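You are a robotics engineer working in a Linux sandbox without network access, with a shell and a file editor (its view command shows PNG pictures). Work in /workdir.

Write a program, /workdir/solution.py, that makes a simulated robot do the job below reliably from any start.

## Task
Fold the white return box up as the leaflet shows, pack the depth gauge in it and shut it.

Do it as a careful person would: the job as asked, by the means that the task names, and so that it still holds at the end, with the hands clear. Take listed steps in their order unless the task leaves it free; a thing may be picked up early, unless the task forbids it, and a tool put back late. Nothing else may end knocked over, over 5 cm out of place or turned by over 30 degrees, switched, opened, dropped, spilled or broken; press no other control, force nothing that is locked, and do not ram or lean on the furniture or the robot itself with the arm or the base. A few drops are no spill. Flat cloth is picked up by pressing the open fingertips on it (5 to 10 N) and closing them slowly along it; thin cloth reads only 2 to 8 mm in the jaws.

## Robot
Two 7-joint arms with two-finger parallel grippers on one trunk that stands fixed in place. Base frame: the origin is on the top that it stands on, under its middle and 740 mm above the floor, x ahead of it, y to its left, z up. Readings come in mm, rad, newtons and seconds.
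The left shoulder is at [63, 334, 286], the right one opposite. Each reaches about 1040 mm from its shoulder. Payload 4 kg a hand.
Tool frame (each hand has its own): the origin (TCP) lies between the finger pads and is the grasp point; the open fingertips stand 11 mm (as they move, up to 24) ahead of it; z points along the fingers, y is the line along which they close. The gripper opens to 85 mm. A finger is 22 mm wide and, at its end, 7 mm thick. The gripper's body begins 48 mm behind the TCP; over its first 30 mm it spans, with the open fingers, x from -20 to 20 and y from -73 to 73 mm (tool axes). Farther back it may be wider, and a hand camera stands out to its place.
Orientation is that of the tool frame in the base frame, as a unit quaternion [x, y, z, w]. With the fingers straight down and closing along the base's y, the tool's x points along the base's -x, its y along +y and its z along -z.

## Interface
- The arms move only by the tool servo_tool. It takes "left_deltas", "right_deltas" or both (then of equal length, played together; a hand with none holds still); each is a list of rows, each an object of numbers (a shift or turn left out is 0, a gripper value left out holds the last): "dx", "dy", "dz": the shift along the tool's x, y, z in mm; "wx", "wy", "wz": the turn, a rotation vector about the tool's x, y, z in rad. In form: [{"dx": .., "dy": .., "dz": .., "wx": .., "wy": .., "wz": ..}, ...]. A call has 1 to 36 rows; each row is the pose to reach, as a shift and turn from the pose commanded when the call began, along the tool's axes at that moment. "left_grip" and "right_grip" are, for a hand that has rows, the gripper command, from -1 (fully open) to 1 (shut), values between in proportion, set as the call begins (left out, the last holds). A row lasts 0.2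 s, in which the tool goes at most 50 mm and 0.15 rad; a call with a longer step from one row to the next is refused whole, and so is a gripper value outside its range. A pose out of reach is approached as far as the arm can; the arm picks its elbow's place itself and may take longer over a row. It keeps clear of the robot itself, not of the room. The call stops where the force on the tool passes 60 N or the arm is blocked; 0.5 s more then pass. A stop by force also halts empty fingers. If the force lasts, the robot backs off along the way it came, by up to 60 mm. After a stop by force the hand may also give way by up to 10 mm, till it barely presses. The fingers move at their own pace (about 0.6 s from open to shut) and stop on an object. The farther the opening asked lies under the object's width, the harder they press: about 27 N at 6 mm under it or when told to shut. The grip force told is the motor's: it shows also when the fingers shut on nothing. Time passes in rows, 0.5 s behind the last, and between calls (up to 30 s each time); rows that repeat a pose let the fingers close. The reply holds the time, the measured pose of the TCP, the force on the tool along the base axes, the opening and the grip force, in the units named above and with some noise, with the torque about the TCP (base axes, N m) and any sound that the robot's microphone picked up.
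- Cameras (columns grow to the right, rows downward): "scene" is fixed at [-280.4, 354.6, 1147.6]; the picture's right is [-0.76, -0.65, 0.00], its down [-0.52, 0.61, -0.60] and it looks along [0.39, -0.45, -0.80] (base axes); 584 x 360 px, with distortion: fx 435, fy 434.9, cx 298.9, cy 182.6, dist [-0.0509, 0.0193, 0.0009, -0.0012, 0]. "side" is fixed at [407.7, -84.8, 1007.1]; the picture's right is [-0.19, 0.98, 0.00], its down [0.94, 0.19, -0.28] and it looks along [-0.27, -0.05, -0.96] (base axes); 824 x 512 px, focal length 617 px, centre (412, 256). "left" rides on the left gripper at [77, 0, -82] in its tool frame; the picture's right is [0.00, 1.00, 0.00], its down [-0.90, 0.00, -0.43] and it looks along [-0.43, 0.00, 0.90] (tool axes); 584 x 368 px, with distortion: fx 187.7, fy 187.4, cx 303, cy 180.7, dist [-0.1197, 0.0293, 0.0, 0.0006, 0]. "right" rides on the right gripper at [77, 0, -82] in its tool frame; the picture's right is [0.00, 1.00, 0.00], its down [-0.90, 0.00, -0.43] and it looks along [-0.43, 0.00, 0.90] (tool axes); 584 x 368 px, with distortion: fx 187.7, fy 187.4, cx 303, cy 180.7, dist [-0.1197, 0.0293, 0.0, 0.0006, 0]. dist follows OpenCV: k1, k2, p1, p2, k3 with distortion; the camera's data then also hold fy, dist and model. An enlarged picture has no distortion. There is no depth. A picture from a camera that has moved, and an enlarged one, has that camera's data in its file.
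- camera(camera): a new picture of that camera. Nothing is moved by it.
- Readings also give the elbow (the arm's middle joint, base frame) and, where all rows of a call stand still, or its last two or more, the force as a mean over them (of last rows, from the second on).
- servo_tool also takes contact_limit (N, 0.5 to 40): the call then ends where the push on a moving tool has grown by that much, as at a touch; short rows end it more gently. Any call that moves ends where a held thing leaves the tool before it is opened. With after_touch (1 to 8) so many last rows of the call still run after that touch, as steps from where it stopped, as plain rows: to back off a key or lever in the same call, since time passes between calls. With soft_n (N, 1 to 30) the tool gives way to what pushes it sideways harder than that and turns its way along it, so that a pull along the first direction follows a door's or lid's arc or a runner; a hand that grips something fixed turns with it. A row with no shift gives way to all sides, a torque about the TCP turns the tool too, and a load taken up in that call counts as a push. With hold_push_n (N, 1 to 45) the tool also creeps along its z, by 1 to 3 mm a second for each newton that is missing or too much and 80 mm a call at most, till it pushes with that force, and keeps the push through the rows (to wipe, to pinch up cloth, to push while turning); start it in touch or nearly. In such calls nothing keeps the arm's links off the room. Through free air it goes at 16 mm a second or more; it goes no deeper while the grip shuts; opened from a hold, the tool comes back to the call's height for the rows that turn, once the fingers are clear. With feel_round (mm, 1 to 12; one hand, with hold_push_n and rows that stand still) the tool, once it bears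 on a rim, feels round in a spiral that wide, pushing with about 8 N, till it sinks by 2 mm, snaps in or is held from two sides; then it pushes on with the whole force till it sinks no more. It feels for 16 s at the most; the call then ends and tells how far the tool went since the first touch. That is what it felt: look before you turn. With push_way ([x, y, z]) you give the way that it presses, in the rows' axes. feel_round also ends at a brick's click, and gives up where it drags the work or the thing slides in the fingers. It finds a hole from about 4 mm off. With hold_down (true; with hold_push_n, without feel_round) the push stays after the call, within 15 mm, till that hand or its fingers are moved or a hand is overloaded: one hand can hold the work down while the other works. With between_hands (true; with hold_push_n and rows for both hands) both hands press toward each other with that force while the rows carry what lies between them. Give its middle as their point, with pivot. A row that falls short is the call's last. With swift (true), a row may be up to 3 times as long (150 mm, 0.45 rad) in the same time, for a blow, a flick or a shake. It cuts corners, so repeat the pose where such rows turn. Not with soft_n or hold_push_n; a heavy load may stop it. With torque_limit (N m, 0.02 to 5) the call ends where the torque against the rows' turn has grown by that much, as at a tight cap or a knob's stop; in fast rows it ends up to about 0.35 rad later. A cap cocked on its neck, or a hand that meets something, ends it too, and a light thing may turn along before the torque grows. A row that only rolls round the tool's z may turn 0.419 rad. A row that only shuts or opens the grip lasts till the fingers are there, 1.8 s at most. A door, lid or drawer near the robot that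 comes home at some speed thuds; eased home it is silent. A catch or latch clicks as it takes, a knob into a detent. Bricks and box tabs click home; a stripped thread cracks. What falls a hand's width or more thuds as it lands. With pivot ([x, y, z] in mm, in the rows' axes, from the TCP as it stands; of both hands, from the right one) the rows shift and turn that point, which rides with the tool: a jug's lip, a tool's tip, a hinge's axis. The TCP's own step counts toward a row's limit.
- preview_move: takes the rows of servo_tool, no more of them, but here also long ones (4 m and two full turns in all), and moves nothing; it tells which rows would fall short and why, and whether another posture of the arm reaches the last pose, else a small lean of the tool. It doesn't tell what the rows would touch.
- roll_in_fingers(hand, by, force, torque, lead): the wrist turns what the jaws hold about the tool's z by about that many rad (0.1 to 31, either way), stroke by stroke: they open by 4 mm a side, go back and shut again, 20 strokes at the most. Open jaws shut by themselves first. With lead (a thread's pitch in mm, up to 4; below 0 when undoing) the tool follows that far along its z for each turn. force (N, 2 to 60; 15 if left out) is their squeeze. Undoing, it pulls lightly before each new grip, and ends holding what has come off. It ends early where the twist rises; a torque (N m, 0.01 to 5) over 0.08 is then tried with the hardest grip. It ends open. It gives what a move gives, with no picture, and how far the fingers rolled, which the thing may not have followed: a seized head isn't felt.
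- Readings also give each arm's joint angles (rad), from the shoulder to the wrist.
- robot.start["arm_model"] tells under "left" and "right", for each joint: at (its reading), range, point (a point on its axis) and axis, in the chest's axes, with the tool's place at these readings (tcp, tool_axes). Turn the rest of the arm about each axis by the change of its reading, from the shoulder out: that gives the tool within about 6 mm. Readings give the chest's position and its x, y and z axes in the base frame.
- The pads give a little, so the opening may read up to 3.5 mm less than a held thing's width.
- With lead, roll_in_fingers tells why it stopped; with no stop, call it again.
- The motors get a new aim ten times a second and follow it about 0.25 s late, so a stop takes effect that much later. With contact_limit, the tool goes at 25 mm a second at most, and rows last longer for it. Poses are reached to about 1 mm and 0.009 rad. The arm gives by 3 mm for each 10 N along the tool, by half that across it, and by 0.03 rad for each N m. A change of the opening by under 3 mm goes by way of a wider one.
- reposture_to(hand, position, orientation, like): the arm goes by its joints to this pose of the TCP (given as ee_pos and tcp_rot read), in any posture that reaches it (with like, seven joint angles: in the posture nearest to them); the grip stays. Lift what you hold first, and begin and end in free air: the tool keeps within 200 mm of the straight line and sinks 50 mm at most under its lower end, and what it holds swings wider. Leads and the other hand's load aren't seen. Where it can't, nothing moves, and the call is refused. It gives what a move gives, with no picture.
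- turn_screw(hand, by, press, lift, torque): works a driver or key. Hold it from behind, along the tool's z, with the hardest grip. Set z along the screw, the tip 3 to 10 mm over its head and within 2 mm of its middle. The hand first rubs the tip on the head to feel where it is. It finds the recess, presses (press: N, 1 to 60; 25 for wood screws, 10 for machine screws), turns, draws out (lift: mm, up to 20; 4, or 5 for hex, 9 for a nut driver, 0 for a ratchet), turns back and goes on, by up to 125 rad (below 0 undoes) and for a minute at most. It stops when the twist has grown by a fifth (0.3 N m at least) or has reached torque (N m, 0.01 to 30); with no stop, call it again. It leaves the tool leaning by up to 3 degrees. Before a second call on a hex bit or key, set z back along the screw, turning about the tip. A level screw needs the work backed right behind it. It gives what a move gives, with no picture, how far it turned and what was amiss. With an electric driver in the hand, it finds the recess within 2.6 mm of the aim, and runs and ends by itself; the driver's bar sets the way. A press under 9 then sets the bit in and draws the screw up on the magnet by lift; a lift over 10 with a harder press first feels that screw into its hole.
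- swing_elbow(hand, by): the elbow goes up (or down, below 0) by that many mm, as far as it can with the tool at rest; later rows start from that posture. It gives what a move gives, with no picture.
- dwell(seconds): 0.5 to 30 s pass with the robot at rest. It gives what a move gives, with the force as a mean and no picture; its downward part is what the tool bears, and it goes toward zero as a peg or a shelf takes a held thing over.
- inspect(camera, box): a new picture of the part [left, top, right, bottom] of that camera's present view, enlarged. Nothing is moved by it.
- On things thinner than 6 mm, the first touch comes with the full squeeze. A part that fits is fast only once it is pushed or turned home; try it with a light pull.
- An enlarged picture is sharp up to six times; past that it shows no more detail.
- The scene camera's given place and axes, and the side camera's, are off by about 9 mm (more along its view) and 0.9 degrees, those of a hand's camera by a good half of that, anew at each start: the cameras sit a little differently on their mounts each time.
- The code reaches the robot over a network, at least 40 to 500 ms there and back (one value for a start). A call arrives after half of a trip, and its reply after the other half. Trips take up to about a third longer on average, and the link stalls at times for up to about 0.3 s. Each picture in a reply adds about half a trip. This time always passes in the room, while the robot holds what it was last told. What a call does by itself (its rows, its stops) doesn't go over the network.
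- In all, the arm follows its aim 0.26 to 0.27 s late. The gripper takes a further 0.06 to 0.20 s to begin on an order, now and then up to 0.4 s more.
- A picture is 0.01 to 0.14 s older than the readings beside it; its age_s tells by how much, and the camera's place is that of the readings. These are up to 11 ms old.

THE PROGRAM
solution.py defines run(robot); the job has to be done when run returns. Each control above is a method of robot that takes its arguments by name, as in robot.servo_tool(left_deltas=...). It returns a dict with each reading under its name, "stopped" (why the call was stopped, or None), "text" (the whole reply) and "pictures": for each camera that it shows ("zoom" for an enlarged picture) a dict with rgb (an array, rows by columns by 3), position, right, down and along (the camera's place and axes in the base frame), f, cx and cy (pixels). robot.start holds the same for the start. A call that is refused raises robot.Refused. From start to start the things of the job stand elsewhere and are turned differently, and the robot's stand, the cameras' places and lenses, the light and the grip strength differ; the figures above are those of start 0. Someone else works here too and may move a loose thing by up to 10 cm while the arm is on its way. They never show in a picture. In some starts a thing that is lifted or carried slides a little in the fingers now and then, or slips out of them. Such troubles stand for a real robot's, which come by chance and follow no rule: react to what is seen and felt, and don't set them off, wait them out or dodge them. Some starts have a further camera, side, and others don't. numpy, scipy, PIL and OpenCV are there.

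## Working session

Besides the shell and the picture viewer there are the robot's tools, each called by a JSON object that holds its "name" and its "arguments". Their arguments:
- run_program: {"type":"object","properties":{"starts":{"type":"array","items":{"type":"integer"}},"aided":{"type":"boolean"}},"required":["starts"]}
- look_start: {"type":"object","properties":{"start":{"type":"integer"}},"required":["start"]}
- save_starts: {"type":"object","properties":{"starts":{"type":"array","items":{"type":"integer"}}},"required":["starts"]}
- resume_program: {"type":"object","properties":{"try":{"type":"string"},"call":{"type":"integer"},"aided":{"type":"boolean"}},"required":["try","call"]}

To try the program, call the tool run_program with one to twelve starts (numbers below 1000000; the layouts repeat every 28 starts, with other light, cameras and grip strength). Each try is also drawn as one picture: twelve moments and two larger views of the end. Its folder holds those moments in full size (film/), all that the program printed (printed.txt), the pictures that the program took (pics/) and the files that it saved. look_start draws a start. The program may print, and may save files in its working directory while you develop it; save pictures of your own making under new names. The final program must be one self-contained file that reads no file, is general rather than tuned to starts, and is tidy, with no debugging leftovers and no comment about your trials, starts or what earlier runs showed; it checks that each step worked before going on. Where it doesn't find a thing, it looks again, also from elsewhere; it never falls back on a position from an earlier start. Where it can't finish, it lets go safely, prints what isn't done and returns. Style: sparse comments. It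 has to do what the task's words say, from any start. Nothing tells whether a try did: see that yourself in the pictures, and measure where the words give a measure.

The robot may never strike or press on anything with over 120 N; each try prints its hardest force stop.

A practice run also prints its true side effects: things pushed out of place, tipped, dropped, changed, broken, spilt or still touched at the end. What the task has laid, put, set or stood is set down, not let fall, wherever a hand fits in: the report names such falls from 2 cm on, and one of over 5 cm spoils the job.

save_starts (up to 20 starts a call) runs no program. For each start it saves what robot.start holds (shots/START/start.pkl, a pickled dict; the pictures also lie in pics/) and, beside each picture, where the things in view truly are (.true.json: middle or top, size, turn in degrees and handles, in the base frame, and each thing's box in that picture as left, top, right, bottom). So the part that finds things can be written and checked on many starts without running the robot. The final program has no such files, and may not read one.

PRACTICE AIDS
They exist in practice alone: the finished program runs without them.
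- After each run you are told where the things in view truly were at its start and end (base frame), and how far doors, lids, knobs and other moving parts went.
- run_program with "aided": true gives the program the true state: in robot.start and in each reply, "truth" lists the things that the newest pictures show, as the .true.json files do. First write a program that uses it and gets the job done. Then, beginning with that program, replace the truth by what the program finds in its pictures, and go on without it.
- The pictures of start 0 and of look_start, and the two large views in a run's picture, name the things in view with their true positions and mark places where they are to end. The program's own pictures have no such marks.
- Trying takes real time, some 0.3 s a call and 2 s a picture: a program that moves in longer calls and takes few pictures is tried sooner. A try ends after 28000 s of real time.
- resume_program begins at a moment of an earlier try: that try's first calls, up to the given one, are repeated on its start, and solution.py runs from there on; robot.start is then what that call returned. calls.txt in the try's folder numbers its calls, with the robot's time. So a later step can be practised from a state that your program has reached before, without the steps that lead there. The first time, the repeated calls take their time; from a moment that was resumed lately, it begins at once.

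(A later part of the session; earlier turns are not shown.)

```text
truly, at the end (base frame, mm): white return box middle [198.0, -63.0, 2.0], turned -141.0 degrees; depth gauge middle [202.0, -549.0, 10.0], turned -90.0 degrees; white return box inside top [199.0, -64.0, 3.0], turned -141.0 degrees; white return box wall top middle [161.0, -17.0, 41.0], turned to 81.9 degrees (shut 90.0, open 0.0); white return box inner wall middle [164.0, -20.0, 22.0], turned to 97.0 degrees (shut 90.0, open 0.0); white return box front wall middle [159.0, -14.0, 21.0], turned to 89.3 degrees (shut 90.0, open 0.0); white return box right front ear middle [116.0, -53.0, 21.0], turned to 89.5 degrees (shut 90.0, open 0.0); white return box left front ear middle [206.0, 19.0, 21.0], turned to 89.5 degrees (shut 90.0, open 0.0); white return box right side middle [134.0, -114.0, 21.0], turned to 89.0 degrees (shut 90.0, open 0.0); white return box left side middle [262.0, -12.0, 21.0], turned to 89.3 degrees (shut 90.0, open 0.0); white return box right back ear middle [189.0, -148.0, 21.0], turned to 81.6 degrees (shut 90.0, open 0.0); white return box left back ear middle [283.0, -73.0, 21.0], turned to 82.1 degrees (shut 90.0, open 0.0); white return box back wall middle [248.0, -126.0, 4.0], turned to 6.3 degrees (shut 90.0, open 0.0); white return box right lid wing middle [230.0, -239.0, 24.0], turned to 54.8 degrees (shut 90.0, open 0.0); white return box lid flap middle [333.0, -232.0, 32.0], turned to 68.0 degrees (shut 90.0, open 0.0); white return box lid middle [295.0, -185.0, 12.0], turned to -0.4 degrees (shut 90.0, open 0.0)
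truly, parts that move: white return box left front ear turns from 90 (shut) to 0 (open) degrees: -0 at the start, -74.6 to 150.3 on the way, 89.5 at the end; white return box inner wall turns from 90 (shut) to 0 (open) degrees: -0 at the start, -0.7 to 110.3 on the way, 97 at the end; white return box left side turns from 90 (shut) to 0 (open) degrees: 0 at the start, 0 to 159.6 on the way, 89.3 at the end; white return box wall top turns from 90 (shut) to 0 (open) degrees: -0 at the start, -0 to 136.7 on the way, 81.9 at the end; white return box front wall turns from 90 (shut) to 0 (open) degrees: -0 at the start, -0.1 to 90.7 on the way, 89.3 at the end; white return box left back ear turns from 90 (shut) to 0 (open) degrees: 0 at the start, -74.5 to 150.4 on the way, 82.1 at the end; white return box right front ear turns from 90 (shut) to 0 (open) degrees: -0 at the start, -72.4 to 151 on the way, 89.5 at the end; white return box back wall turns from 90 (shut) to 0 (open) degrees: -0 at the start, -0.3 to 29.3 on the way, 6.3 at the end
t305 200,-78,130 r3 r19
  L14   ls 83/84 
  > 241,-62,90 off 
2 RIGHT EARS t382 241,-62,90 l1 r11
  L19   rfe 82/82 rbe 82/82 
  > 163,139,181 off 
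  > 141,158,180 off 
3 LEFT EARS t493 141,158,180 r4 r10
  L26   lfe 82/82 lbe 79/82 
  > 160,142,260 off 
  > 244,319,350 off 
  > 224,400,370 off 
4 TOP t620 224,400,370 r3 r18
  L35   top 65/74 
5 FRONT WALL t665 223,402,370 r3 r18
  L37n FAILED  
  L38   top 73/72 fro 42/42 
  > 242,278,-10 off 
  > 222,262,-10 off 
6 INNER WALL t764 222,262,-10 r8 r28
  L45   inn 44/41 top 73/70 fro 53/52 
6 INNER WALL t813 222,258,-10 r8 r28
   heard click, click
  L48  [2.1 1.  1.2] inn 96/99 top 95/80 fro 87/89 
  > 153,161,-121 off -7,1,-1
  > 122,162,-140 off 
7 LEFT WING t920 122,162,-140 l0 r26
  L55   lw 58/63 
8 RIGHT WING t965 122,161,-140 l2 r10
crease of the right wing: the finger lost the edge
  L58   rw 11/12 
8 RIGHT WING t1023 124,161,-140 l2 r12
  L61   rw 53/55 
  > 221,120,-170 off 
9 FLAP t1102 221,120,-170 r5 r24
  L66   fla 67/68 
  > 199,-59,-140 off 
10 LID OFF THE TABLE t1169 199,-59,-140 r7 r23
   REACH ['right hand out of reach, approached as far as the arm can: row 7 (row 7: joint 4 at its end (1 is at the shoulder); short by 9.0 mm and 0.087 rad)']
lid off the table: a pose was out of reach
  L71   bac 8/8 
10 LID OFF THE TABLE t1209 199,-60,-140 r7 r23
   REACH ['right hand out of reach, approached as far as the arm can: row 6 (row 6: joint 4 at its end (1 is at the shoulder); short by 9.0 mm and 0.087 rad)']
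lid off the table: a pose was out of reach
  L74   bac 6/6 
10 LID OFF THE TABLE t1245 198,-61,-141 r7 r24
   REACH ['right hand out of reach, approached as far as the arm can: row 6 (row 6: joint 4 at its end (1 is at the shoulder); short by 10.0 mm and 0.087 rad)']
lid off the table: a pose was out of reach
  L77   bac 6/6 
10 LID OFF THE TABLE t1282 198,-62,-141 r7 r25
   REACH ['right hand out of reach, approached as far as the arm can: row 6 (row 6: joint 4 at its end (1 is at the shoulder); short by 10.0 mm and 0.087 rad)']
lid off the table: a pose was out of reach
  L80   bac 7/7 
10 LID OFF THE TABLE t1319 197,-62,-141 r7 r25
   REACH ['right hand out of reach, approached as far as the arm can: row 5 (row 5: joint 4 at its end (1 is at the shoulder); short by 5.0 mm and 0.052 rad)']
lid off the table: a pose was out of reach
  L83   bac 6/6 
Stopped: dev abort. Not done: lid off the table, back wall, depth gauge, wings, flap and lid.
real 941 cpu 85 elbows 15 [174.   39.5   2.4]

start 20: the program ran to its end; ended at 958 s after 433 calls; force stops 0; side effects: none; picture: runs/076_start20/film.png
truly, at the start (base frame, mm): white return box middle [494.0, 324.0, 2.0], turned 138.0 degrees; depth gauge middle [735.0, 380.0, 10.0], turned 127.0 degrees; white return box inside top [492.0, 323.0, 3.0], turned 138.0 degrees; leaflet middle [299.0, 518.0, 133.0], turned 27.0 degrees; white return box right front ear middle [474.0, 453.0, 2.0], turned to -0.0 degrees (shut 90.0, open 0.0); white return box lid flap middle [340.0, 154.0, 2.0], turned to 0.0 degrees (shut 90.0, open 0.0); white return box left lid wing middle [455.0, 144.0, 2.0], turned to 0.0 degrees (shut 90.0, open 0.0); white return box right side middle [418.0, 392.0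, 2.0], turned to 0.0 degrees (shut 90.0, open 0.0); white return box lid middle [388.0, 207.0, 2.0], turned to -0.0 degrees (shut 90.0, open 0.0); white return box wall top middle [563.0, 401.0, 2.0], turned to -0.0 degrees (shut 90.0, open 0.0); white return box right back ear middle [365.0, 332.0, 2.0], turned to 0.0 degrees (shut 90.0, open 0.0); white return box front wall middle [548.0, 384.0, 2.0], turned to -0.0 degrees (shut 90.0, open 0.0); white return box inner wall middle [578.0, 418.0, 2.0], turned to 0.0 degrees (shut 90.0, open 0.0); white return box left back ear middle [515.0, 197.0, 2.0], turned to 0.0 degrees (shut 90.0, open 0.0); white return box back wall middle [439.0, 264.0, 2.0], turned to -0.0 degrees (shut 90.0, open 0.0); white return box right lid wing middle [319.0, 266.0, 2.0], turned to 0.0 degrees (shut 90.0, open 0.0)
truly, at the end (base frame, mm): white return box middle [396.0, 148.0, 2.0], turned -160.0 degrees; depth gauge middle [395.0, 149.0, 13.0], turned -160.0 degrees; white return box inside top [397.0, 146.0, 3.0], turned -160.0 degrees; white return box lid middle [398.0, 143.0, 40.0], turned to 90.4 degrees (shut 90.0, open 0.0); white return box wall top middle [377.0, 203.0, 41.0], turned to 82.0 degrees (shut 90.0, open 0.0); white return box lid flap middle [379.0, 196.0, 23.0], turned to 90.0 degrees (shut 90.0, open 0.0); white return box back wall middle [417.0, 90.0, 21.0], turned to 90.6 degrees (shut 90.0, open 0.0); white return box inner wall middle [378.0, 199.0, 22.0], turned to 96.8 degrees (shut 90.0, open 0.0); white return box right lid wing middle [324.0, 119.0, 25.0], turned to 86.9 degrees (shut 90.0, open 0.0); white return box left lid wing middle [470.0, 172.0, 25.0], turned to 86.9 degrees (shut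 90.0, open 0.0); white return box front wall middle [375.0, 206.0, 21.0], turned to 89.3 degrees (shut 90.0, open 0.0); white return box right back ear middle [360.0, 73.0, 21.0], turned to 90.0 degrees (shut 90.0, open 0.0); white return box left back ear middle [472.0, 113.0, 21.0], turned to 90.0 degrees (shut 90.0, open 0.0); white return box right side middle [319.0, 120.0, 21.0], turned to 89.0 degrees (shut 90.0, open 0.0); white return box left side middle [473.0, 176.0, 21.0], turned to 89.0 degrees (shut 90.0, open 0.0); white return box right front ear middle [322.0, 183.0, 21.0], turned to 89.5 degrees (shut 90.0, open 0.0)
truly, parts that move: white return box right front ear turns from 90 (shut) to 0 (open) degrees: -0 at the start, -52.8 to 151.3 on the way, 89.5 at the end; white return box lid flap turns from 90 (shut) to 0 (open) degrees: 0 at the start, 0 to 128.5 on the way, 90 at the end; white return box left lid wing turns from 90 (shut) to 0 (open) degrees: 0 at the start, 0 to 111.7 on the way, 86.9 at the end; white return box right side turns from 90 (shut) to 0 (open) degrees: 0 at the start, 0 to 153.6 on the way, 89 at the end; white return box lid turns from 90 (shut) to 0 (open) degrees: -0 at the start, -3.4 to 90.4 on the way, 90.4 at the end; white return box wall top turns from 90 (shut) to 0 (open) degrees: -0 at the start, -0 to 139.4 on the way, 82 at the end; white return box right back ear turns from 90 (shut) to 0 (open) degrees: 0 at the start, -52.7 to 152 on the way, 90 at the end; white return box front wall turns from 90 (shut) to 0 (open) degrees: -0 at the start, -0 to 90.8 on the way, 89.3 at the end
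  gauge 724,372,132 -> 600,700,180
  > 499,151,126 off 39,51,6
0 RIGHT SIDE t148 500,151,126 l2 r24
  L6   rs 82/82 
1 LEFT SIDE t202 500,148,126 r3 r29
  L9   ls 85/80 
2 RIGHT EARS t247 498,148,126 l2 r23
  L12   rfe 80/83 rbe 82/83 
  > 382,181,170 off 
3 LEFT EARS t329 382,181,170 l1 r30
  L17  [-0.1  1.6 -0.4] lbe 79/81 lfe 81/82 
4 TOP t376 381,178,171 l0 r27
  L20   top 79/75 
5 FRONT WALL t435 380,175,171 l0 r30
  L23  [ 0.3  1.9 -0.3] top 69/67 fro 43/43 
6 INNER WALL t479 380,174,171 l3 r29
   heard click, click
  L26   top 95/80 fro 87/89 inn 96/99 
7 LEFT WING t533 381,175,171 l0 r30
  L29  [-1.   1.7 -0.3] lw 56/60 
8 RIGHT WING t593 378,176,171 l0 r30
  L32   rw 53/57 
9 FLAP t651 381,175,170 r3 r29
  L35   fla 66/69 
10 LID OFF THE TABLE t708 382,176,170 r5 r28
  L38   bac 24/25 
11 BACK WALL t742 382,176,170 r3 r22
  L41   lid 21/22 bac 49/47 
12 DEPTH GAUGE t783 382,174,170 l1 r30
  gauge 600,700,180 -> 384,179,170
  > 400,141,200 off 
13 WINGS t853 400,141,200 r3 r28
  L49   lw 85/84 lid 54/53 bac 88/88 rw 85/84 
14 FLAP AND LID t909 396,146,-160 r3 r29
  L52  [-1.6  0.2 -0.1] fla 88/90 lid 91/90 bac 93/91 
The box is folded, packed and shut.
real 685 cpu 42 elbows 13 [69.6 34.6  1.6]

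start 7: the program ran to its end; ended at 1008 s after 532 calls; force stops 0; side effects: none; picture: runs/076_start7/film.png
truly, at the start (base frame, mm): white return box middle [190.0, -243.0, 2.0], turned -68.0 degrees; depth gauge middle [268.0, -431.0, 10.0], turned -139.0 degrees; white return box inside top [192.0, -243.0, 3.0], turned -68.0 degrees; leaflet middle [365.0, 59.0, 133.0], turned -42.0 degrees; white return box left lid wing middle [305.0, -100.0, 2.0], turned to 0.0 degrees (shut 90.0, open 0.0); white return box lid flap middle [403.0, -159.0, 2.0], turned to 0.0 degrees (shut 90.0, open 0.0); white return box lid middle [336.0, -186.0, 2.0], turned to -0.0 degrees (shut 90.0, open 0.0); white return box left back ear middle [228.0, -120.0, 2.0], turned to 0.0 degrees (shut 90.0, open 0.0); white return box back wall middle [266.0, -213.0, 2.0], turned to -0.0 degrees (shut 90.0, open 0.0); white return box right lid wing middle [372.0, -269.0, 2.0], turned to 0.0 degrees (shut 90.0, open 0.0); white return box left side middle [153.0, -149.0, 2.0], turned to 0.0 degrees (shut 90.0, open 0.0); white return box right back ear middle [302.0, -308.0, 2.0], turned to 0.0 degrees (shut 90.0, open 0.0); white return box right side middle [227.0, -337.0, 2.0], turned to 0.0 degrees (shut 90.0, open 0.0)
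truly, at the end (base frame, mm): white return box middle [336.0, -260.0, 2.0], turned 70.0 degrees; depth gauge middle [339.0, -265.0, 13.0], turned -110.0 degrees; white return box inside top [335.0, -259.0, 3.0], turned 70.0 degrees; white return box lid middle [332.0, -258.0, 41.0], turned to 89.5 degrees (shut 90.0, open 0.0); white return box wall top middle [391.0, -280.0, 41.0], turned to 84.0 degrees (shut 90.0, open 0.0); white return box lid flap middle [385.0, -277.0, 25.0], turned to 90.7 degrees (shut 90.0, open 0.0); white return box inner wall middle [388.0, -278.0, 22.0], turned to 94.9 degrees (shut 90.0, open 0.0); white return box back wall middle [278.0, -239.0, 21.0], turned to 90.5 degrees (shut 90.0, open 0.0); white return box right lid wing middle [361.0, -186.0, 26.0], turned to 87.0 degrees (shut 90.0, open 0.0); white return box left lid wing middle [308.0, -332.0, 26.0], turned to 86.8 degrees (shut 90.0, open 0.0); white return box front wall middle [394.0, -281.0, 21.0], turned to 89.2 degrees (shut 90.0, open 0.0); white return box right back ear middle [302.0, -184.0, 21.0], turned to 89.8 degrees (shut 90.0, open 0.0); white return box right side middle [364.0, -183.0, 21.0], turned to 89.3 degrees (shut 90.0, open 0.0); white return box left back ear middle [261.0, -296.0, 21.0], turned to 89.8 degrees (shut 90.0, open 0.0); white return box left side middle [308.0, -337.0, 21.0], turned to 88.8 degrees (shut 90.0, open 0.0); white return box right front ear middle [411.0, -225.0, 21.0], turned to 89.5 degrees (shut 90.0, open 0.0)
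truly, parts that move: white return box left lid wing turns from 90 (shut) to 0 (open) degrees: 0 at the start, 0 to 104.8 on the way, 86.8 at the end; white return box lid flap turns from 90 (shut) to 0 (open) degrees: 0 at the start, 0 to 119.4 on the way, 90.7 at the end; white return box lid turns from 90 (shut) to 0 (open) degrees: -0 at the start, -0.4 to 89.5 on the way, 89.5 at the end; white return box left back ear turns from 90 (shut) to 0 (open) degrees: 0 at the start, -30.1 to 150.6 on the way, 89.8 at the end; white return box back wall turns from 90 (shut) to 0 (open) degrees: -0 at the start, -0.2 to 90.7 on the way, 90.5 at the end; white return box right lid wing turns from 90 (shut) to 0 (open) degrees: 0 at the start, 0 to 113.2 on the way, 87 at the end; white return box left side turns from 90 (shut) to 0 (open) degrees: 0 at the start, 0 to 147.5 on the way, 88.8 at the end; white return box right back ear turns from 90 (shut) to 0 (open) degrees: 0 at the start, -53 to 153.6 on the way, 89.8 at the end
  gauge 268,-428,228 -> 400,-650,180
  L0  [ 0.4 -5.1 -0.4] 
  > 284,-275,-126 off 24,-15,54
  > 336,-268,-158 off 36,12,42
  > 332,-289,175 off 12,-9,25
0 LEFT SIDE t155 331,-289,175 r5 r20
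  L10   ls 81/78 
  > 324,-282,150 off 
1 RIGHT SIDE t229 324,-282,150 l2 r29
  L15   rs 79/81 
2 LEFT EARS t270 324,-285,151 r5 r28
  L18   lbe 80/82 lfe 82/82 
  > 316,-299,-80 off 
  > 367,-402,-30 off 7,-2,-0
3 RIGHT EARS t357 367,-402,-30 r5 r28
  L25   rbe 82/83 rfe 81/82 
4 TOP t399 366,-398,-31 r4 r29
  L28  [ 0.4 -4.5  0.3] top 69/74 
5 FRONT WALL t454 368,-401,-31 r4 r29
  L31  [ 0.5 -2.8  0.1] fro 43/43 top 66/66 
6 INNER WALL t494 368,-396,-31 r7 r28
   heard click, click
  L34  [-0.3 -2.7  0.1] fro 89/89 top 95/80 inn 96/98 
7 LEFT WING t545 366,-391,-31 l2 r29
  L37   lw 52/55 
8 RIGHT WING t595 368,-392,-30 r3 r29
  L40   rw 57/60 
  > 360,-285,-110 off 
9 FLAP t664 360,-285,-110 r5 r28
  L45  [ 1.6  0.5 -0.7] fla 75/64 
  > 338,-280,-130 off 
10 LID OFF THE TABLE t736 338,-280,-130 r5 r28
  L50   bac 27/24 
11 BACK WALL t765 337,-279,-130 r3 r29
  L53  [ 0.1  1.9 -0.4] lid 17/20 bac 48/47 
  > 340,-286,-260 off -0,-6,0
  > 339,-262,-290 off 
12 DEPTH GAUGE t853 339,-262,-290 r0 r23
  gauge 397,-650,180 -> 343,-264,250
13 WINGS t891 339,-262,-290 l1 r20
  L63   lw 85/84 lid 51/51 bac 91/89 rw 85/86 
14 FLAP AND LID t941 344,-261,-290 l2 r29
flap and lid: the flap stands on the wall
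  L66   fla 69/94 lid 73/74 bac 91/91 
14 FLAP AND LID t972 339,-261,-289 l2 r29
  L67   fla 69/94 
  L68n   fla 69/93 
  L69   fla 88/91 lid 91/90 bac 91/90 
The box is folded, packed and shut.
real 801 cpu 63 elbows 10 [77.2 24.9  1.6]

start 27: the program ran to its end; ended at 797 s after 398 calls; force stops 0; side effects: none; picture: runs/076_start27/film.png
truly, at the start (base frame, mm): white return box middle [241.0, -110.0, 2.0], turned 81.0 degrees; depth gauge middle [244.0, 254.0, 10.0], turned 22.0 degrees; white return box inside top [240.0, -110.0, 3.0], turned 81.0 degrees; white return box inner wall middle [366.0, -131.0, 2.0], turned to -0.0 degrees (shut 90.0, open 0.0); white return box wall top middle [344.0, -127.0, 2.0], turned to -0.0 degrees (shut 90.0, open 0.0); white return box left front ear middle [306.0, -223.0, 2.0], turned to -0.0 degrees (shut 90.0, open 0.0); white return box front wall middle [321.0, -123.0, 2.0], turned to -0.0 degrees (shut 90.0, open 0.0); white return box right front ear middle [339.0, -24.0, 2.0], turned to -0.0 degrees (shut 90.0, open 0.0); white return box left side middle [225.0, -210.0, 2.0], turned to 0.0 degrees (shut 90.0, open 0.0); white return box right side middle [257.0, -10.0, 2.0], turned to 0.0 degrees (shut 90.0, open 0.0)
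truly, at the end (base frame, mm): white return box middle [276.0, -12.0, 2.0], turned -169.0 degrees; depth gauge middle [277.0, -6.0, 13.0], turned 11.0 degrees; white return box inside top [276.0, -14.0, 3.0], turned -169.0 degrees; white return box lid middle [277.0, -16.0, 38.0], turned to 92.0 degrees (shut 90.0, open 0.0); white return box wall top middle [264.0, 46.0, 41.0], turned to 85.2 degrees (shut 90.0, open 0.0); white return box back wall middle [288.0, -72.0, 21.0], turned to 90.6 degrees (shut 90.0, open 0.0); white return box inner wall middle [265.0, 42.0, 22.0], turned to 93.7 degrees (shut 90.0, open 0.0); white return box lid flap middle [265.0, 39.0, 20.0], turned to 88.3 degrees (shut 90.0, open 0.0); white return box front wall middle [263.0, 49.0, 21.0], turned to 89.2 degrees (shut 90.0, open 0.0); white return box right lid wing middle [200.0, -30.0, 24.0], turned to 87.0 degrees (shut 90.0, open 0.0); white return box left lid wing middle [352.0, 1.0, 24.0], turned to 87.0 degrees (shut 90.0, open 0.0); white return box right back ear middle [229.0, -81.0, 21.0], turned to 90.0 degrees (shut 90.0, open 0.0); white return box left back ear middle [345.0, -57.0, 21.0], turned to 90.0 degrees (shut 90.0, open 0.0); white return box right side middle [195.0, -28.0, 21.0], turned to 89.2 degrees (shut 90.0, open 0.0); white return box left side middle [356.0, 4.0, 21.0], turned to 89.2 degrees (shut 90.0, open 0.0); white return box right front ear middle [208.0, 34.0, 21.0], turned to 89.5 degrees (shut 90.0, open 0.0)
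truly, parts that move: white return box inner wall turns from 90 (shut) to 0 (open) degrees: -0 at the start, -0 to 109.6 on the way, 93.7 at the end; white return box wall top turns from 90 (shut) to 0 (open) degrees: -0 at the start, -0 to 140.2 on the way, 85.2 at the end; white return box left front ear turns from 90 (shut) to 0 (open) degrees: -0 at the start, -71.5 to 150.2 on the way, 89.5 at the end; white return box front wall turns from 90 (shut) to 0 (open) degrees: -0 at the start, -0.1 to 90.7 on the way, 89.2 at the end; white return box right front ear turns from 90 (shut) to 0 (open) degrees: -0 at the start, -75.2 to 148.5 on the way, 89.5 at the end; white return box left side turns from 90 (shut) to 0 (open) degrees: 0 at the start, 0 to 158.8 on the way, 89.2 at the end; white return box right side turns from 90 (shut) to 0 (open) degrees: 0 at the start, -0.1 to 159.8 on the way, 89.2 at the end; white return box left back ear turns from 90 (shut) to 0 (open) degrees: 0 at the start, -71.4 to 152 on the way, 90 at the end
  > 291,-12,87 off -9,-12,-3
0 RIGHT SIDE t114 290,-12,87 l1 r14
  L5   rs 84/84 
1 LEFT SIDE t166 289,-14,87 r3 r14
  L8   ls 81/82 
2 RIGHT EARS t206 290,-13,87 l1 r14
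  L11   rfe 82/80 rbe 81/82 
3 LEFT EARS t244 289,-14,87 r3 r10
  L14   lfe 82/82 lbe 81/82 
  > 284,1,170 off 
4 TOP t319 284,1,170 l1 r19
  L18n FAILED  
  L19   top 79/75 
5 FRONT WALL t360 283,-2,171 l1 r20
  L21n FAILED  
  L22  [-1.6 -0.6  0.2] top 71/67 fro 42/44 
6 INNER WALL t398 281,-4,171 l4 r21
   heard click, click
  L25  [ 4.1 -1.  -0.8] inn 96/98 top 95/80 fro 90/89 
7 LEFT WING t445 287,-4,170 r5 r15
  L28   lw 58/60 
8 RIGHT WING t492 282,-2,171 l0 r22
  L31   rw 50/56 
  > 279,-20,190 off 
9 FLAP t550 279,-20,190 r3 r21
  L36   fla 68/68 
10 LID OFF THE TABLE t594 280,-19,190 r5 r27
  L39   bac 28/24 
11 BACK WALL t623 278,-17,190 r5 r28
  L42   bac 47/47 lid 18/21 
12 DEPTH GAUGE t658 278,-18,190 l0 r30
  gauge 246,247,30 -> 277,-13,-350
13 WINGS t702 278,-18,190 r3 r15
  L48   bac 89/89 lw 85/84 rw 85/84 lid 53/52 
14 FLAP AND LID t755 275,-14,191 r5 r28
  L51  [ 2.   0.2 -0.1] bac 91/91 lid 91/92 fla 88/88 
The box is folded, packed and shut.
real 591 cpu 56 elbows 10 [97.5 38.1  1.7]

start 16: the program ran to its end; ended at 1241 s after 537 calls; force stops 0; side effects: none; picture: runs/076_start16/film.png
truly, at the start (base frame, mm): white return box middle [368.0, 405.0, 2.0], turned -56.0 degrees; depth gauge middle [50.0, 154.0, 10.0], turned 60.0 degrees; white return box inside top [369.0, 406.0, 3.0], turned -56.0 degrees; leaflet middle [518.0, 186.0, 133.0], turned -132.0 degrees; white return box left lid wing middle [450.0, 570.0, 2.0], turned to 0.0 degrees (shut 90.0, open 0.0); white return box left back ear middle [379.0, 534.0, 2.0], turned to 0.0 degrees (shut 90.0, open 0.0); white return box lid middle [499.0, 492.0, 2.0], turned to -0.0 degrees (shut 90.0, open 0.0); white return box back wall middle [436.0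, 450.0, 2.0], turned to -0.0 degrees (shut 90.0, open 0.0); white return box left side middle [312.0, 490.0, 2.0], turned to 0.0 degrees (shut 90.0, open 0.0); white return box lid flap middle [559.0, 532.0, 2.0], turned to 0.0 degrees (shut 90.0, open 0.0); white return box right lid wing middle [552.0, 418.0, 2.0], turned to 0.0 degrees (shut 90.0, open 0.0); white return box right front ear middle [355.0, 276.0, 2.0], turned to -0.0 degrees (shut 90.0, open 0.0); white return box right back ear middle [491.0, 366.0, 2.0], turned to 0.0 degrees (shut 90.0, open 0.0); white return box left front ear middle [243.0, 444.0, 2.0], turned to -0.0 degrees (shut 90.0, open 0.0); white return box front wall middle [300.0, 360.0, 2.0], turned to -0.0 degrees (shut 90.0, open 0.0); white return box right side middle [424.0, 321.0, 2.0], turned to 0.0 degrees (shut 90.0, open 0.0)
truly, at the end (base frame, mm): white return box middle [344.0, 320.0, 2.0], turned 120.0 degrees; depth gauge middle [347.0, 323.0, 13.0], turned -54.0 degrees; white return box inside top [343.0, 319.0, 3.0], turned 120.0 degrees; white return box lid middle [340.0, 318.0, 40.0], turned to 90.2 degrees (shut 90.0, open 0.0); white return box wall top middle [395.0, 350.0, 41.0], turned to 85.8 degrees (shut 90.0, open 0.0); white return box lid flap middle [389.0, 346.0, 24.0], turned to 90.1 degrees (shut 90.0, open 0.0); white return box back wall middle [291.0, 289.0, 21.0], turned to 90.6 degrees (shut 90.0, open 0.0); white return box inner wall middle [392.0, 348.0, 22.0], turned to 93.2 degrees (shut 90.0, open 0.0); white return box left lid wing middle [382.0, 252.0, 25.0], turned to 86.9 degrees (shut 90.0, open 0.0); white return box front wall middle [398.0, 352.0, 21.0], turned to 89.2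 degrees (shut 90.0, open 0.0); white return box right lid wing middle [303.0, 386.0, 25.0], turned to 87.1 degrees (shut 90.0, open 0.0); white return box left back ear middle [324.0, 240.0, 21.0], turned to 90.0 degrees (shut 90.0, open 0.0); white return box right back ear middle [264.0, 342.0, 21.0], turned to 90.0 degrees (shut 90.0, open 0.0); white return box left side middle [386.0, 250.0, 21.0], turned to 88.9 degrees (shut 90.0, open 0.0); white return box right side middle [303.0, 391.0, 21.0], turned to 89.5 degrees (shut 90.0, open 0.0); white return box left front ear middle [424.0, 300.0, 21.0], turned to 89.5 degrees (shut 90.0, open 0.0)
truly, parts that move: white return box left lid wing turns from 90 (shut) to 0 (open) degrees: 0 at the start, 0 to 104.1 on the way, 86.9 at the end; white return box left back ear turns from 90 (shut) to 0 (open) degrees: 0 at the start, -50.7 to 149.4 on the way, 90 at the end; white return box lid turns from 90 (shut) to 0 (open) degrees: -0 at the start, -0.2 to 90.2 on the way, 90.2 at the end; white return box back wall turns from 90 (shut) to 0 (open) degrees: -0 at the start, -0.2 to 90.7 on the way, 90.6 at the end; white return box left side turns from 90 (shut) to 0 (open) degrees: 0 at the start, 0 to 153 on the way, 88.9 at the end; white return box lid flap turns from 90 (shut) to 0 (open) degrees: 0 at the start, 0 to 122.6 on the way, 90.1 at the end; white return box right lid wing turns from 90 (shut) to 0 (open) degrees: 0 at the start, 0 to 115.9 on the way, 87.1 at the end; white return box right front ear turns from 90 (shut) to 0 (open) degrees: -0 at the start, -51.1 to 148.4 on the way, 89.5 at the end
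  > 295,420,-18 off -45,-0,-38
  > 293,389,22 off -7,29,-28
  > 303,367,41 off 3,7,-9
  > 302,359,48 off 
0 LEFT SIDE t156 303,359,48 r4 r18
  L11   ls 83/83 
1 RIGHT SIDE t207 303,360,48 l0 r26
  L14   rs 82/82 
2 RIGHT EARS t256 301,358,47 l0 r15
  L17  [ 1.7 -0.5  0.3] rbe 82/84 rfe 81/81 
  > 342,479,-80 off 
3 LEFT EARS t343 342,479,-80 l2 r25
  L22   lbe 80/82 lfe 83/81 
  > 301,502,-120 off 
  > 303,481,-170 off 
4 TOP t453 303,481,-170 l2 r24
  L29   top 77/76 
5 FRONT WALL t505 303,479,-170 l2 r25
  L32  [ 1.5  0.1 -0.4] fro 43/43 top 71/69 
6 INNER WALL t555 305,476,-170 l5 r25
   heard click, click
  L35  [ 1.8  0.2 -0.4] fro 90/89 top 82/82 inn 96/97 
7 LEFT WING t617 304,474,-170 l1 r11
  L38   lw 53/56 
  > 223,441,-141 off 
8 RIGHT WING t702 223,441,-141 r4 r29
  L43   rw 46/49 
  > 279,421,-80 off 
  > 299,402,-70 off 
  > 280,299,-50 off 
9 FLAP t824 280,299,-50 l1 r26
  L52   fla 65/66 
  > 323,397,10 off 
10 LID OFF THE TABLE t911 323,397,10 l2 r29
  L57  [ 0.5 -1.6 -0.2] bac 23/24 
11 BACK WALL t956 323,394,9 l2 r29
  L60   lid 23/21 bac 46/47 
12 DEPTH GAUGE t1000 324,396,9 l0 r24
  gauge 50,151,60 -> 325,392,-171
  > 339,320,120 off 
13 WINGS t1107 339,320,120 r2 r14
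  L68  [ 1.3 -1.7  0.3] lw 85/86 lid 55/54 bac 91/90 rw 85/87 
14 FLAP AND LID t1180 346,318,120 r3 r11
  L71  [ 0.9 -1.8  0.6] lid 91/90 bac 93/91 fla 88/90 
The box is folded, packed and shut.
real 857 cpu 67 elbows 14 [82.1 36.6  1.9]

start 8: the program ran to its end; ended at 1091 s after 529 calls; force stops 0; side effects: none; picture: runs/076_start8/film.png
truly, at the start (base frame, mm): white return box middle [192.0, 88.0, 2.0], turned -13.0 degrees; depth gauge middle [314.0, -98.0, 10.0], turned -61.0 degrees; white return box inside top [193.0, 90.0, 3.0], turned -13.0 degrees; leaflet middle [519.0, 96.0, 133.0], turned -94.0 degrees; white return box right front ear middle [273.0, -14.0, 2.0], turned to -0.0 degrees (shut 90.0, open 0.0); white return box right side middle [291.0, 66.0, 2.0], turned to 0.0 degrees (shut 90.0, open 0.0); white return box right back ear middle [308.0, 145.0, 2.0], turned to 0.0 degrees (shut 90.0, open 0.0); white return box inner wall middle [165.0, -35.0, 2.0], turned to 0.0 degrees (shut 90.0, open 0.0); white return box wall top middle [169.0, -13.0, 2.0], turned to -0.0 degrees (shut 90.0, open 0.0); white return box front wall middle [174.0, 9.0, 2.0], turned to -0.0 degrees (shut 90.0, open 0.0); white return box right lid wing middle [317.0, 224.0, 2.0], turned to 0.0 degrees (shut 90.0, open 0.0); white return box lid flap middle [243.0, 312.0, 2.0], turned to 0.0 degrees (shut 90.0, open 0.0); white return box lid middle [227.0, 242.0, 2.0], turned to -0.0 degrees (shut 90.0, open 0.0); white return box back wall middle [210.0, 168.0, 2.0], turned to -0.0 degrees (shut 90.0, open 0.0)
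truly, at the end (base frame, mm): white return box middle [354.0, -244.0, 2.0], turned -90.0 degrees; depth gauge middle [343.0, -251.0, 13.0], turned -101.0 degrees; white return box inside top [355.0, -244.0, 3.0], turned -90.0 degrees; white return box lid middle [358.0, -244.0, 38.0], turned to 91.8 degrees (shut 90.0, open 0.0); white return box wall top middle [295.0, -244.0, 41.0], turned to 85.1 degrees (shut 90.0, open 0.0); white return box back wall middle [415.0, -244.0, 21.0], turned to 90.6 degrees (shut 90.0, open 0.0); white return box inner wall middle [299.0, -244.0, 22.0], turned to 93.8 degrees (shut 90.0, open 0.0); white return box lid flap middle [302.0, -244.0, 20.0], turned to 88.5 degrees (shut 90.0, open 0.0); white return box front wall middle [292.0, -244.0, 21.0], turned to 89.2 degrees (shut 90.0, open 0.0); white return box left lid wing middle [356.0, -166.0, 24.0], turned to 87.0 degrees (shut 90.0, open 0.0); white return box right lid wing middle [357.0, -322.0, 24.0], turned to 87.0 degrees (shut 90.0, open 0.0); white return box left back ear middle [412.0, -184.0, 21.0], turned to 90.0 degrees (shut 90.0, open 0.0); white return box left side middle [353.0, -162.0, 21.0], turned to 89.2 degrees (shut 90.0, open 0.0); white return box right back ear middle [412.0, -303.0, 21.0], turned to 90.0 degrees (shut 90.0, open 0.0); white return box right side middle [354.0, -326.0, 21.0], turned to 89.2 degrees (shut 90.0, open 0.0); white return box left front ear middle [295.0, -187.0, 21.0], turned to 89.5 degrees (shut 90.0, open 0.0)
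truly, parts that move: white return box right front ear turns from 90 (shut) to 0 (open) degrees: -0 at the start, -59.9 to 153 on the way, 89.5 at the end; white return box right side turns from 90 (shut) to 0 (open) degrees: 0 at the start, -0.1 to 155.6 on the way, 89.2 at the end; white return box right back ear turns from 90 (shut) to 0 (open) degrees: 0 at the start, -59.8 to 150.1 on the way, 90 at the end; white return box inner wall turns from 90 (shut) to 0 (open) degrees: 0 at the start, -0.8 to 109.8 on the way, 93.8 at the end; white return box wall top turns from 90 (shut) to 0 (open) degrees: -0 at the start, -0.1 to 137.8 on the way, 85.1 at the end; white return box front wall turns from 90 (shut) to 0 (open) degrees: -0 at the start, -0.1 to 90.7 on the way, 89.2 at the end; white return box right lid wing turns from 90 (shut) to 0 (open) degrees: 0 at the start, 0 to 115.9 on the way, 87 at the end; white return box lid flap turns from 90 (shut) to 0 (open) degrees: 0 at the start, 0 to 123.3 on the way, 88.5 at the end
  gauge 304,-100,300 -> 300,450,270
  > 196,-44,-4 off -24,76,-24
  > 243,-196,21 off -57,24,-49
  L6 FAILED [83.4 -0.2 60.9] 
  > 237,-298,79 off -83,2,-61
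  > 260,-329,111 off -40,-9,-29
  > 315,-307,133 off -5,-7,-7
0 LEFT SIDE t236 315,-307,133 r3 r16
  L15   ls 86/81 
1 RIGHT SIDE t285 314,-307,133 l0 r17
  L18  [ 0.8  1.6 -0.3] rs 79/82 
2 LEFT EARS t326 315,-307,134 r3 r10
  L21   lbe 79/81 lfe 85/81 
  > 359,-296,50 off 
  > 345,-397,-30 off 5,3,-0
3 RIGHT EARS t420 345,-397,-30 r5 r28
  L28   rfe 84/84 rbe 80/82 
4 TOP t465 343,-393,-31 r4 r29
  L30n FAILED [-1.6  2.  -0.1] 
  L31   top 75/74 
5 FRONT WALL t524 343,-389,-31 r4 r28
  L33n FAILED [ 0.7  1.9 -0. ] 
  L34   top 64/65 fro 46/44 
6 INNER WALL t568 343,-384,-31 r7 r28
   heard click, click
  L37   inn 96/97 top 95/82 fro 87/89 
7 LEFT WING t623 341,-382,-32 l2 r29
  L40   lw 51/54 
8 RIGHT WING t680 347,-387,-30 r3 r29
  L43   rw 75/62 
  > 317,-302,-99 off 
9 FLAP t756 317,-302,-99 r5 r15
  L48   fla 75/66 
  > 279,-260,-120 off 
10 LID OFF THE TABLE t831 279,-260,-120 r5 r28
  L53  [0.4 1.6 0.4] bac 23/23 
11 BACK WALL t862 281,-260,-119 r5 r28
  L56  [ 2.1  1.  -0.2] lid 20/21 bac 47/47 
12 DEPTH GAUGE t896 283,-261,-119 l0 r23
  gauge 306,444,270 -> 276,-258,241
  > 361,-240,-90 off 
13 WINGS t980 361,-240,-90 r3 r27
  L64  [-0.   1.8  0.2] rw 85/83 lid 49/51 bac 90/88 lw 85/83 
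14 FLAP AND LID t1034 356,-242,-90 r5 r26
  L67  [-0.   1.9  0.3] fla 88/88 lid 91/92 bac 91/91 
The box is folded, packed and shut.
real 814 cpu 73 elbows 14 [88.4 40.8  1.6]

start 0: the program ran to its end; ended at 999 s after 441 calls; force stops 0; side effects: none; picture: runs/076_start0/film.png
truly, at the start (base frame, mm): white return box middle [188.0, -146.0, 2.0], turned 67.0 degrees; depth gauge middle [163.0, 56.0, 10.0], turned -146.0 degrees; white return box inside top [186.0, -145.0, 3.0], turned 67.0 degrees; white return box right front ear middle [303.0, -86.0, 2.0], turned to -0.0 degrees (shut 90.0, open 0.0); white return box right side middle [228.0, -53.0, 2.0], turned to 0.0 degrees (shut 90.0, open 0.0); white return box inner wall middle [304.0, -196.0, 2.0], turned to 0.0 degrees (shut 90.0, open 0.0); white return box wall top middle [284.0, -187.0, 2.0], turned to -0.0 degrees (shut 90.0, open 0.0); white return box front wall middle [263.0, -178.0, 2.0], turned to -0.0 degrees (shut 90.0, open 0.0); white return box right back ear middle [154.0, -22.0, 2.0], turned to 0.0 degrees (shut 90.0, open 0.0); white return box left front ear middle [224.0, -271.0, 2.0], turned to -0.0 degrees (shut 90.0, open 0.0); white return box back wall middle [113.0, -114.0, 2.0], turned to -0.0 degrees (shut 90.0, open 0.0); white return box left side middle [148.0, -239.0, 2.0], turned to 0.0 degrees (shut 90.0, open 0.0); white return box right lid wing middle [77.0, 1.0, 2.0], turned to 0.0 degrees (shut 90.0, open 0.0); white return box lid middle [43.0, -84.0, 2.0], turned to -0.0 degrees (shut 90.0, open 0.0); white return box left back ear middle [74.0, -207.0, 2.0], turned to 0.0 degrees (shut 90.0, open 0.0)
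truly, at the end (base frame, mm): white return box middle [278.0, 32.0, 2.0], turned -20.0 degrees; depth gauge middle [276.0, 31.0, 13.0], turned 160.0 degrees; white return box inside top [279.0, 34.0, 3.0], turned -20.0 degrees; white return box lid middle [280.0, 37.0, 40.0], turned to 90.4 degrees (shut 90.0, open 0.0); white return box wall top middle [258.0, -23.0, 41.0], turned to 86.1 degrees (shut 90.0, open 0.0); white return box lid flap middle [260.0, -16.0, 23.0], turned to 89.9 degrees (shut 90.0, open 0.0); white return box back wall middle [300.0, 90.0, 21.0], turned to 90.6 degrees (shut 90.0, open 0.0); white return box inner wall middle [259.0, -19.0, 22.0], turned to 92.9 degrees (shut 90.0, open 0.0); white return box right lid wing middle [352.0, 7.0, 25.0], turned to 86.9 degrees (shut 90.0, open 0.0); white return box left lid wing middle [206.0, 62.0, 25.0], turned to 86.9 degrees (shut 90.0, open 0.0); white return box front wall middle [257.0, -26.0, 21.0], turned to 89.2 degrees (shut 90.0, open 0.0); white return box right back ear middle [355.0, 66.0, 21.0], turned to 90.0 degrees (shut 90.0, open 0.0); white return box left back ear middle [243.0, 108.0, 21.0], turned to 90.0 degrees (shut 90.0, open 0.0); white return box right side middle [355.0, 4.0, 21.0], turned to 89.0 degrees (shut 90.0, open 0.0); white return box left side middle [202.0, 61.0, 21.0], turned to 89.0 degrees (shut 90.0, open 0.0); white return box left front ear middle [204.0, -2.0, 21.0], turned to 89.5 degrees (shut 90.0, open 0.0)
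truly, parts that move: white return box right front ear turns from 90 (shut) to 0 (open) degrees: -0 at the start, -70.7 to 149 on the way, 89.5 at the end; white return box right side turns from 90 (shut) to 0 (open) degrees: 0 at the start, 0 to 158.6 on the way, 89 at the end; white return box inner wall turns from 90 (shut) to 0 (open) degrees: 0 at the start, 0 to 109.4 on the way, 92.9 at the end; white return box wall top turns from 90 (shut) to 0 (open) degrees: -0 at the start, -0 to 138.5 on the way, 86.1 at the end; white return box front wall turns from 90 (shut) to 0 (open) degrees: -0 at the start, -0 to 90.7 on the way, 89.2 at the end; white return box right back ear turns from 90 (shut) to 0 (open) degrees: 0 at the start, -70.6 to 151.6 on the way, 90 at the end; white return box left front ear turns from 90 (shut) to 0 (open) degrees: -0 at the start, -71.8 to 146.9 on the way, 89.5 at the end; white return box back wall turns from 90 (shut) to 0 (open) degrees: -0 at the start, -0.2 to 90.7 on the way, 90.6 at the end
  gauge 168,64,216 -> 300,-500,90
  > 278,-30,80 off -22,-30,-10
  > 294,-9,83 off -6,-9,-7
0 LEFT SIDE t187 293,-8,83 r3 r14
  L8   ls 83/84 
1 RIGHT SIDE t238 293,-7,83 l1 r15
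  L11   rs 83/83 
2 LEFT EARS t282 292,-7,84 r3 r14
  L14   lfe 80/80 lbe 80/82 
3 RIGHT EARS t328 293,-8,84 l1 r15
  L17   rfe 80/82 rbe 83/83 
4 TOP t375 292,-7,84 l0 r14
  L19n FAILED  
  L20   top 65/75 
5 FRONT WALL t443 291,-8,83 l0 r15
  L22n FAILED [-2.   0.6 -0.9] 
  L23   top 66/69 fro 40/42 
6 INNER WALL t489 288,-7,84 l1 r14
   heard click, click
  L26  [ 0.7  1.8 -0. ] inn 94/99 top 93/80 fro 91/89 
  > 299,-61,-0 off 
7 LEFT WING t584 299,-61,-0 r4 r24
  L31   lw 54/56 
8 RIGHT WING t641 302,-61,-0 l0 r30
  L34   rw 55/59 
9 FLAP t684 298,-61,-0 l0 r25
  L37   fla 67/69 
10 LID OFF THE TABLE t738 298,-64,-0 l3 r13
  L40   bac 25/24 
11 BACK WALL t773 299,-63,-1 l1 r30
  L43   bac 47/47 lid 23/22 
12 DEPTH GAUGE t814 299,-62,-1 r0 r30
  gauge 300,-488,90 -> 299,-68,179
  > 282,37,-20 off 
13 WINGS t894 282,37,-20 l0 r30
  L51   bac 87/87 rw 85/83 lid 52/51 lw 85/83 
14 FLAP AND LID t949 279,35,-20 l1 r27
  L54   bac 89/91 lid 88/90 fla 88/90 
The box is folded, packed and shut.
real 683 cpu 53 elbows 11 [77.4 36.   1.8]

start 12: the program ran to its end; ended at 1074 s after 494 calls; force stops 0; side effects: none; picture: runs/076_start12/film.png
truly, at the start (base frame, mm): white return box middle [175.0, -203.0, 2.0], turned 171.0 degrees; depth gauge middle [207.0, 17.0, 10.0], turned -107.0 degrees; white return box inside top [175.0, -204.0, 3.0], turned 171.0 degrees; white return box left lid wing middle [240.0, -375.0, 2.0], turned to 0.0 degrees (shut 90.0, open 0.0); white return box left back ear middle [262.0, -298.0, 2.0], turned to 0.0 degrees (shut 90.0, open 0.0); white return box lid flap middle [139.0, -429.0, 2.0], turned to 0.0 degrees (shut 90.0, open 0.0); white return box left front ear middle [288.0, -137.0, 2.0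], turned to -0.0 degrees (shut 90.0, open 0.0); white return box lid middle [151.0, -358.0, 2.0], turned to -0.0 degrees (shut 90.0, open 0.0); white return box left side middle [275.0, -219.0, 2.0], turned to 0.0 degrees (shut 90.0, open 0.0); white return box back wall middle [162.0, -283.0, 2.0], turned to -0.0 degrees (shut 90.0, open 0.0)
truly, at the end (base frame, mm): white return box middle [258.0, 45.0, 2.0], turned -22.0 degrees; depth gauge middle [252.0, 42.0, 13.0], turned 158.0 degrees; white return box inside top [259.0, 46.0, 3.0], turned -22.0 degrees; white return box lid middle [260.0, 50.0, 38.0], turned to 93.3 degrees (shut 90.0, open 0.0); white return box wall top middle [236.0, -10.0, 40.0], turned to 91.8 degrees (shut 90.0, open 0.0); white return box inner wall middle [237.0, -6.0, 21.0], turned to 87.1 degrees (shut 90.0, open 0.0); white return box lid flap middle [239.0, -3.0, 20.0], turned to 86.7 degrees (shut 90.0, open 0.0); white return box back wall middle [281.0, 102.0, 21.0], turned to 89.5 degrees (shut 90.0, open 0.0); white return box front wall middle [235.0, -13.0, 21.0], turned to 89.2 degrees (shut 90.0, open 0.0); white return box right lid wing middle [331.0, 18.0, 23.0], turned to 87.1 degrees (shut 90.0, open 0.0); white return box left lid wing middle [188.0, 77.0, 23.0], turned to 87.1 degrees (shut 90.0, open 0.0); white return box right side middle [334.0, 14.0, 21.0], turned to 89.4 degrees (shut 90.0, open 0.0); white return box right front ear middle [289.0, -31.0, 21.0], turned to 89.5 degrees (shut 90.0, open 0.0); white return box left back ear middle [225.0, 121.0, 21.0], turned to 89.5 degrees (shut 90.0, open 0.0); white return box left side middle [182.0, 76.0, 21.0], turned to 89.5 degrees (shut 90.0,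 open 0.0); white return box left front ear middle [183.0, 12.0, 21.0], turned to 89.5 degrees (shut 90.0, open 0.0)
truly, parts that move: white return box left lid wing turns from 90 (shut) to 0 (open) degrees: 0 at the start, 0 to 116.4 on the way, 87.1 at the end; white return box left back ear turns from 90 (shut) to 0 (open) degrees: 0 at the start, -73.2 to 153.3 on the way, 89.5 at the end; white return box lid flap turns from 90 (shut) to 0 (open) degrees: 0 at the start, 0 to 123.7 on the way, 86.7 at the end; white return box left front ear turns from 90 (shut) to 0 (open) degrees: -0 at the start, -73.2 to 153.7 on the way, 89.5 at the end; white return box lid turns from 90 (shut) to 0 (open) degrees: -0 at the start, -0.6 to 93.3 on the way, 93.3 at the end; white return box left side turns from 90 (shut) to 0 (open) degrees: 0 at the start, 0 to 159.2 on the way, 89.5 at the end; white return box back wall turns from 90 (shut) to 0 (open) degrees: -0 at the start, -0.2 to 90.7 on the way, 89.5 at the end; white return box front wall turns from 90 (shut) to 0 (open) degrees: -0 at the start, -0.1 to 90.7 on the way, 89.2 at the end
  gauge 204,8,252 -> 250,-550,90
  > 244,-57,-154 off 24,-57,-44
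  > 258,-8,-122 off 18,-28,-22
  > 244,17,-105 off 4,-3,-5
0 LEFT SIDE t208 244,18,-104 l1 r16
  L10   ls 84/84 
1 RIGHT SIDE t256 242,17,-104 r3 r12
  L13   rs 83/83 
  > 258,-96,-20 off 
2 RIGHT EARS t330 258,-96,-20 r5 r18
  L18   rfe 79/81 rbe 81/80 
3 LEFT EARS t377 258,-94,-20 l2 r16
  L21   lbe 83/84 lfe 84/84 
  > 258,118,-0 off 
4 TOP t454 258,118,-0 r5 r28
  L25n FAILED  
  L26   top 78/76 
5 FRONT WALL t498 258,119,-1 r5 r28
  L28n FAILED  
  L29   fro 45/44 top 70/70 
6 INNER WALL t540 258,121,-1 r8 r19
   heard click, click
  L32   fro 89/89 top 82/80 inn 96/99 
  > 138,84,-90 off 
7 RIGHT WING t625 138,84,-90 r5 r23
  L37  [-1.6 -0.   0.3] rw 57/60 
8 LEFT WING t669 138,85,-91 l0 r13
  L40  [-1.9  0.4 -0.1] lw 62/62 
9 FLAP t708 137,82,-90 l1 r18
  L43   fla 64/66 
  > 243,180,-40 off 
10 LID OFF THE TABLE t790 243,180,-40 l3 r20
  L48   bac 24/25 
11 BACK WALL t825 243,179,-41 l1 r20
  L51   lid 20/21 bac 48/47 
12 DEPTH GAUGE t863 244,180,-41 r0 r20
  gauge 253,-541,90 -> 241,176,140
  > 259,42,-20 off 
13 WINGS t940 259,42,-20 l0 r16
  L59  [-1.7 -0.1  0.4] lw 85/87 lid 52/54 bac 91/90 rw 85/85 
14 FLAP AND LID t992 252,36,-23 l1 r-0
flap and lid: the flap stands on the wall
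  L62  [ 1.3  2.2 -0. ] fla 69/94 lid 69/74 bac 96/91 
14 FLAP AND LID t1034 257,42,-23 l1 r6
  L63   fla 69/94 
  L64n  [ 1.6  0.  -0.8] fla 69/93 
  L65  [ 2.5 -2.4 -0.3] fla 88/87 lid 91/93 bac 90/90 
The box is folded, packed and shut.
real 797 cpu 75 elbows 12 [87.7 37.3  1.8]

start 15: the program ran to its end; ended at 1301 s after 538 calls; force stops 0; side effects: none; picture: runs/076_start15/film.png
truly, at the start (base frame, mm): white return box middle [89.0, -168.0, 2.0], turned 177.0 degrees; depth gauge middle [59.0, 173.0, 10.0], turned 70.0 degrees; white return box inside top [88.0, -170.0, 3.0], turned 177.0 degrees
truly, at the end (base frame, mm): white return box middle [80.0, 182.0, 2.0], turned 100.0 degrees; depth gauge middle [54.0, -599.0, 10.0], turned 179.0 degrees; white return box inside top [78.0, 181.0, 3.0], turned 100.0 degrees; white return box wall top middle [137.0, 192.0, 41.0], turned to 85.4 degrees (shut 90.0, open 0.0)
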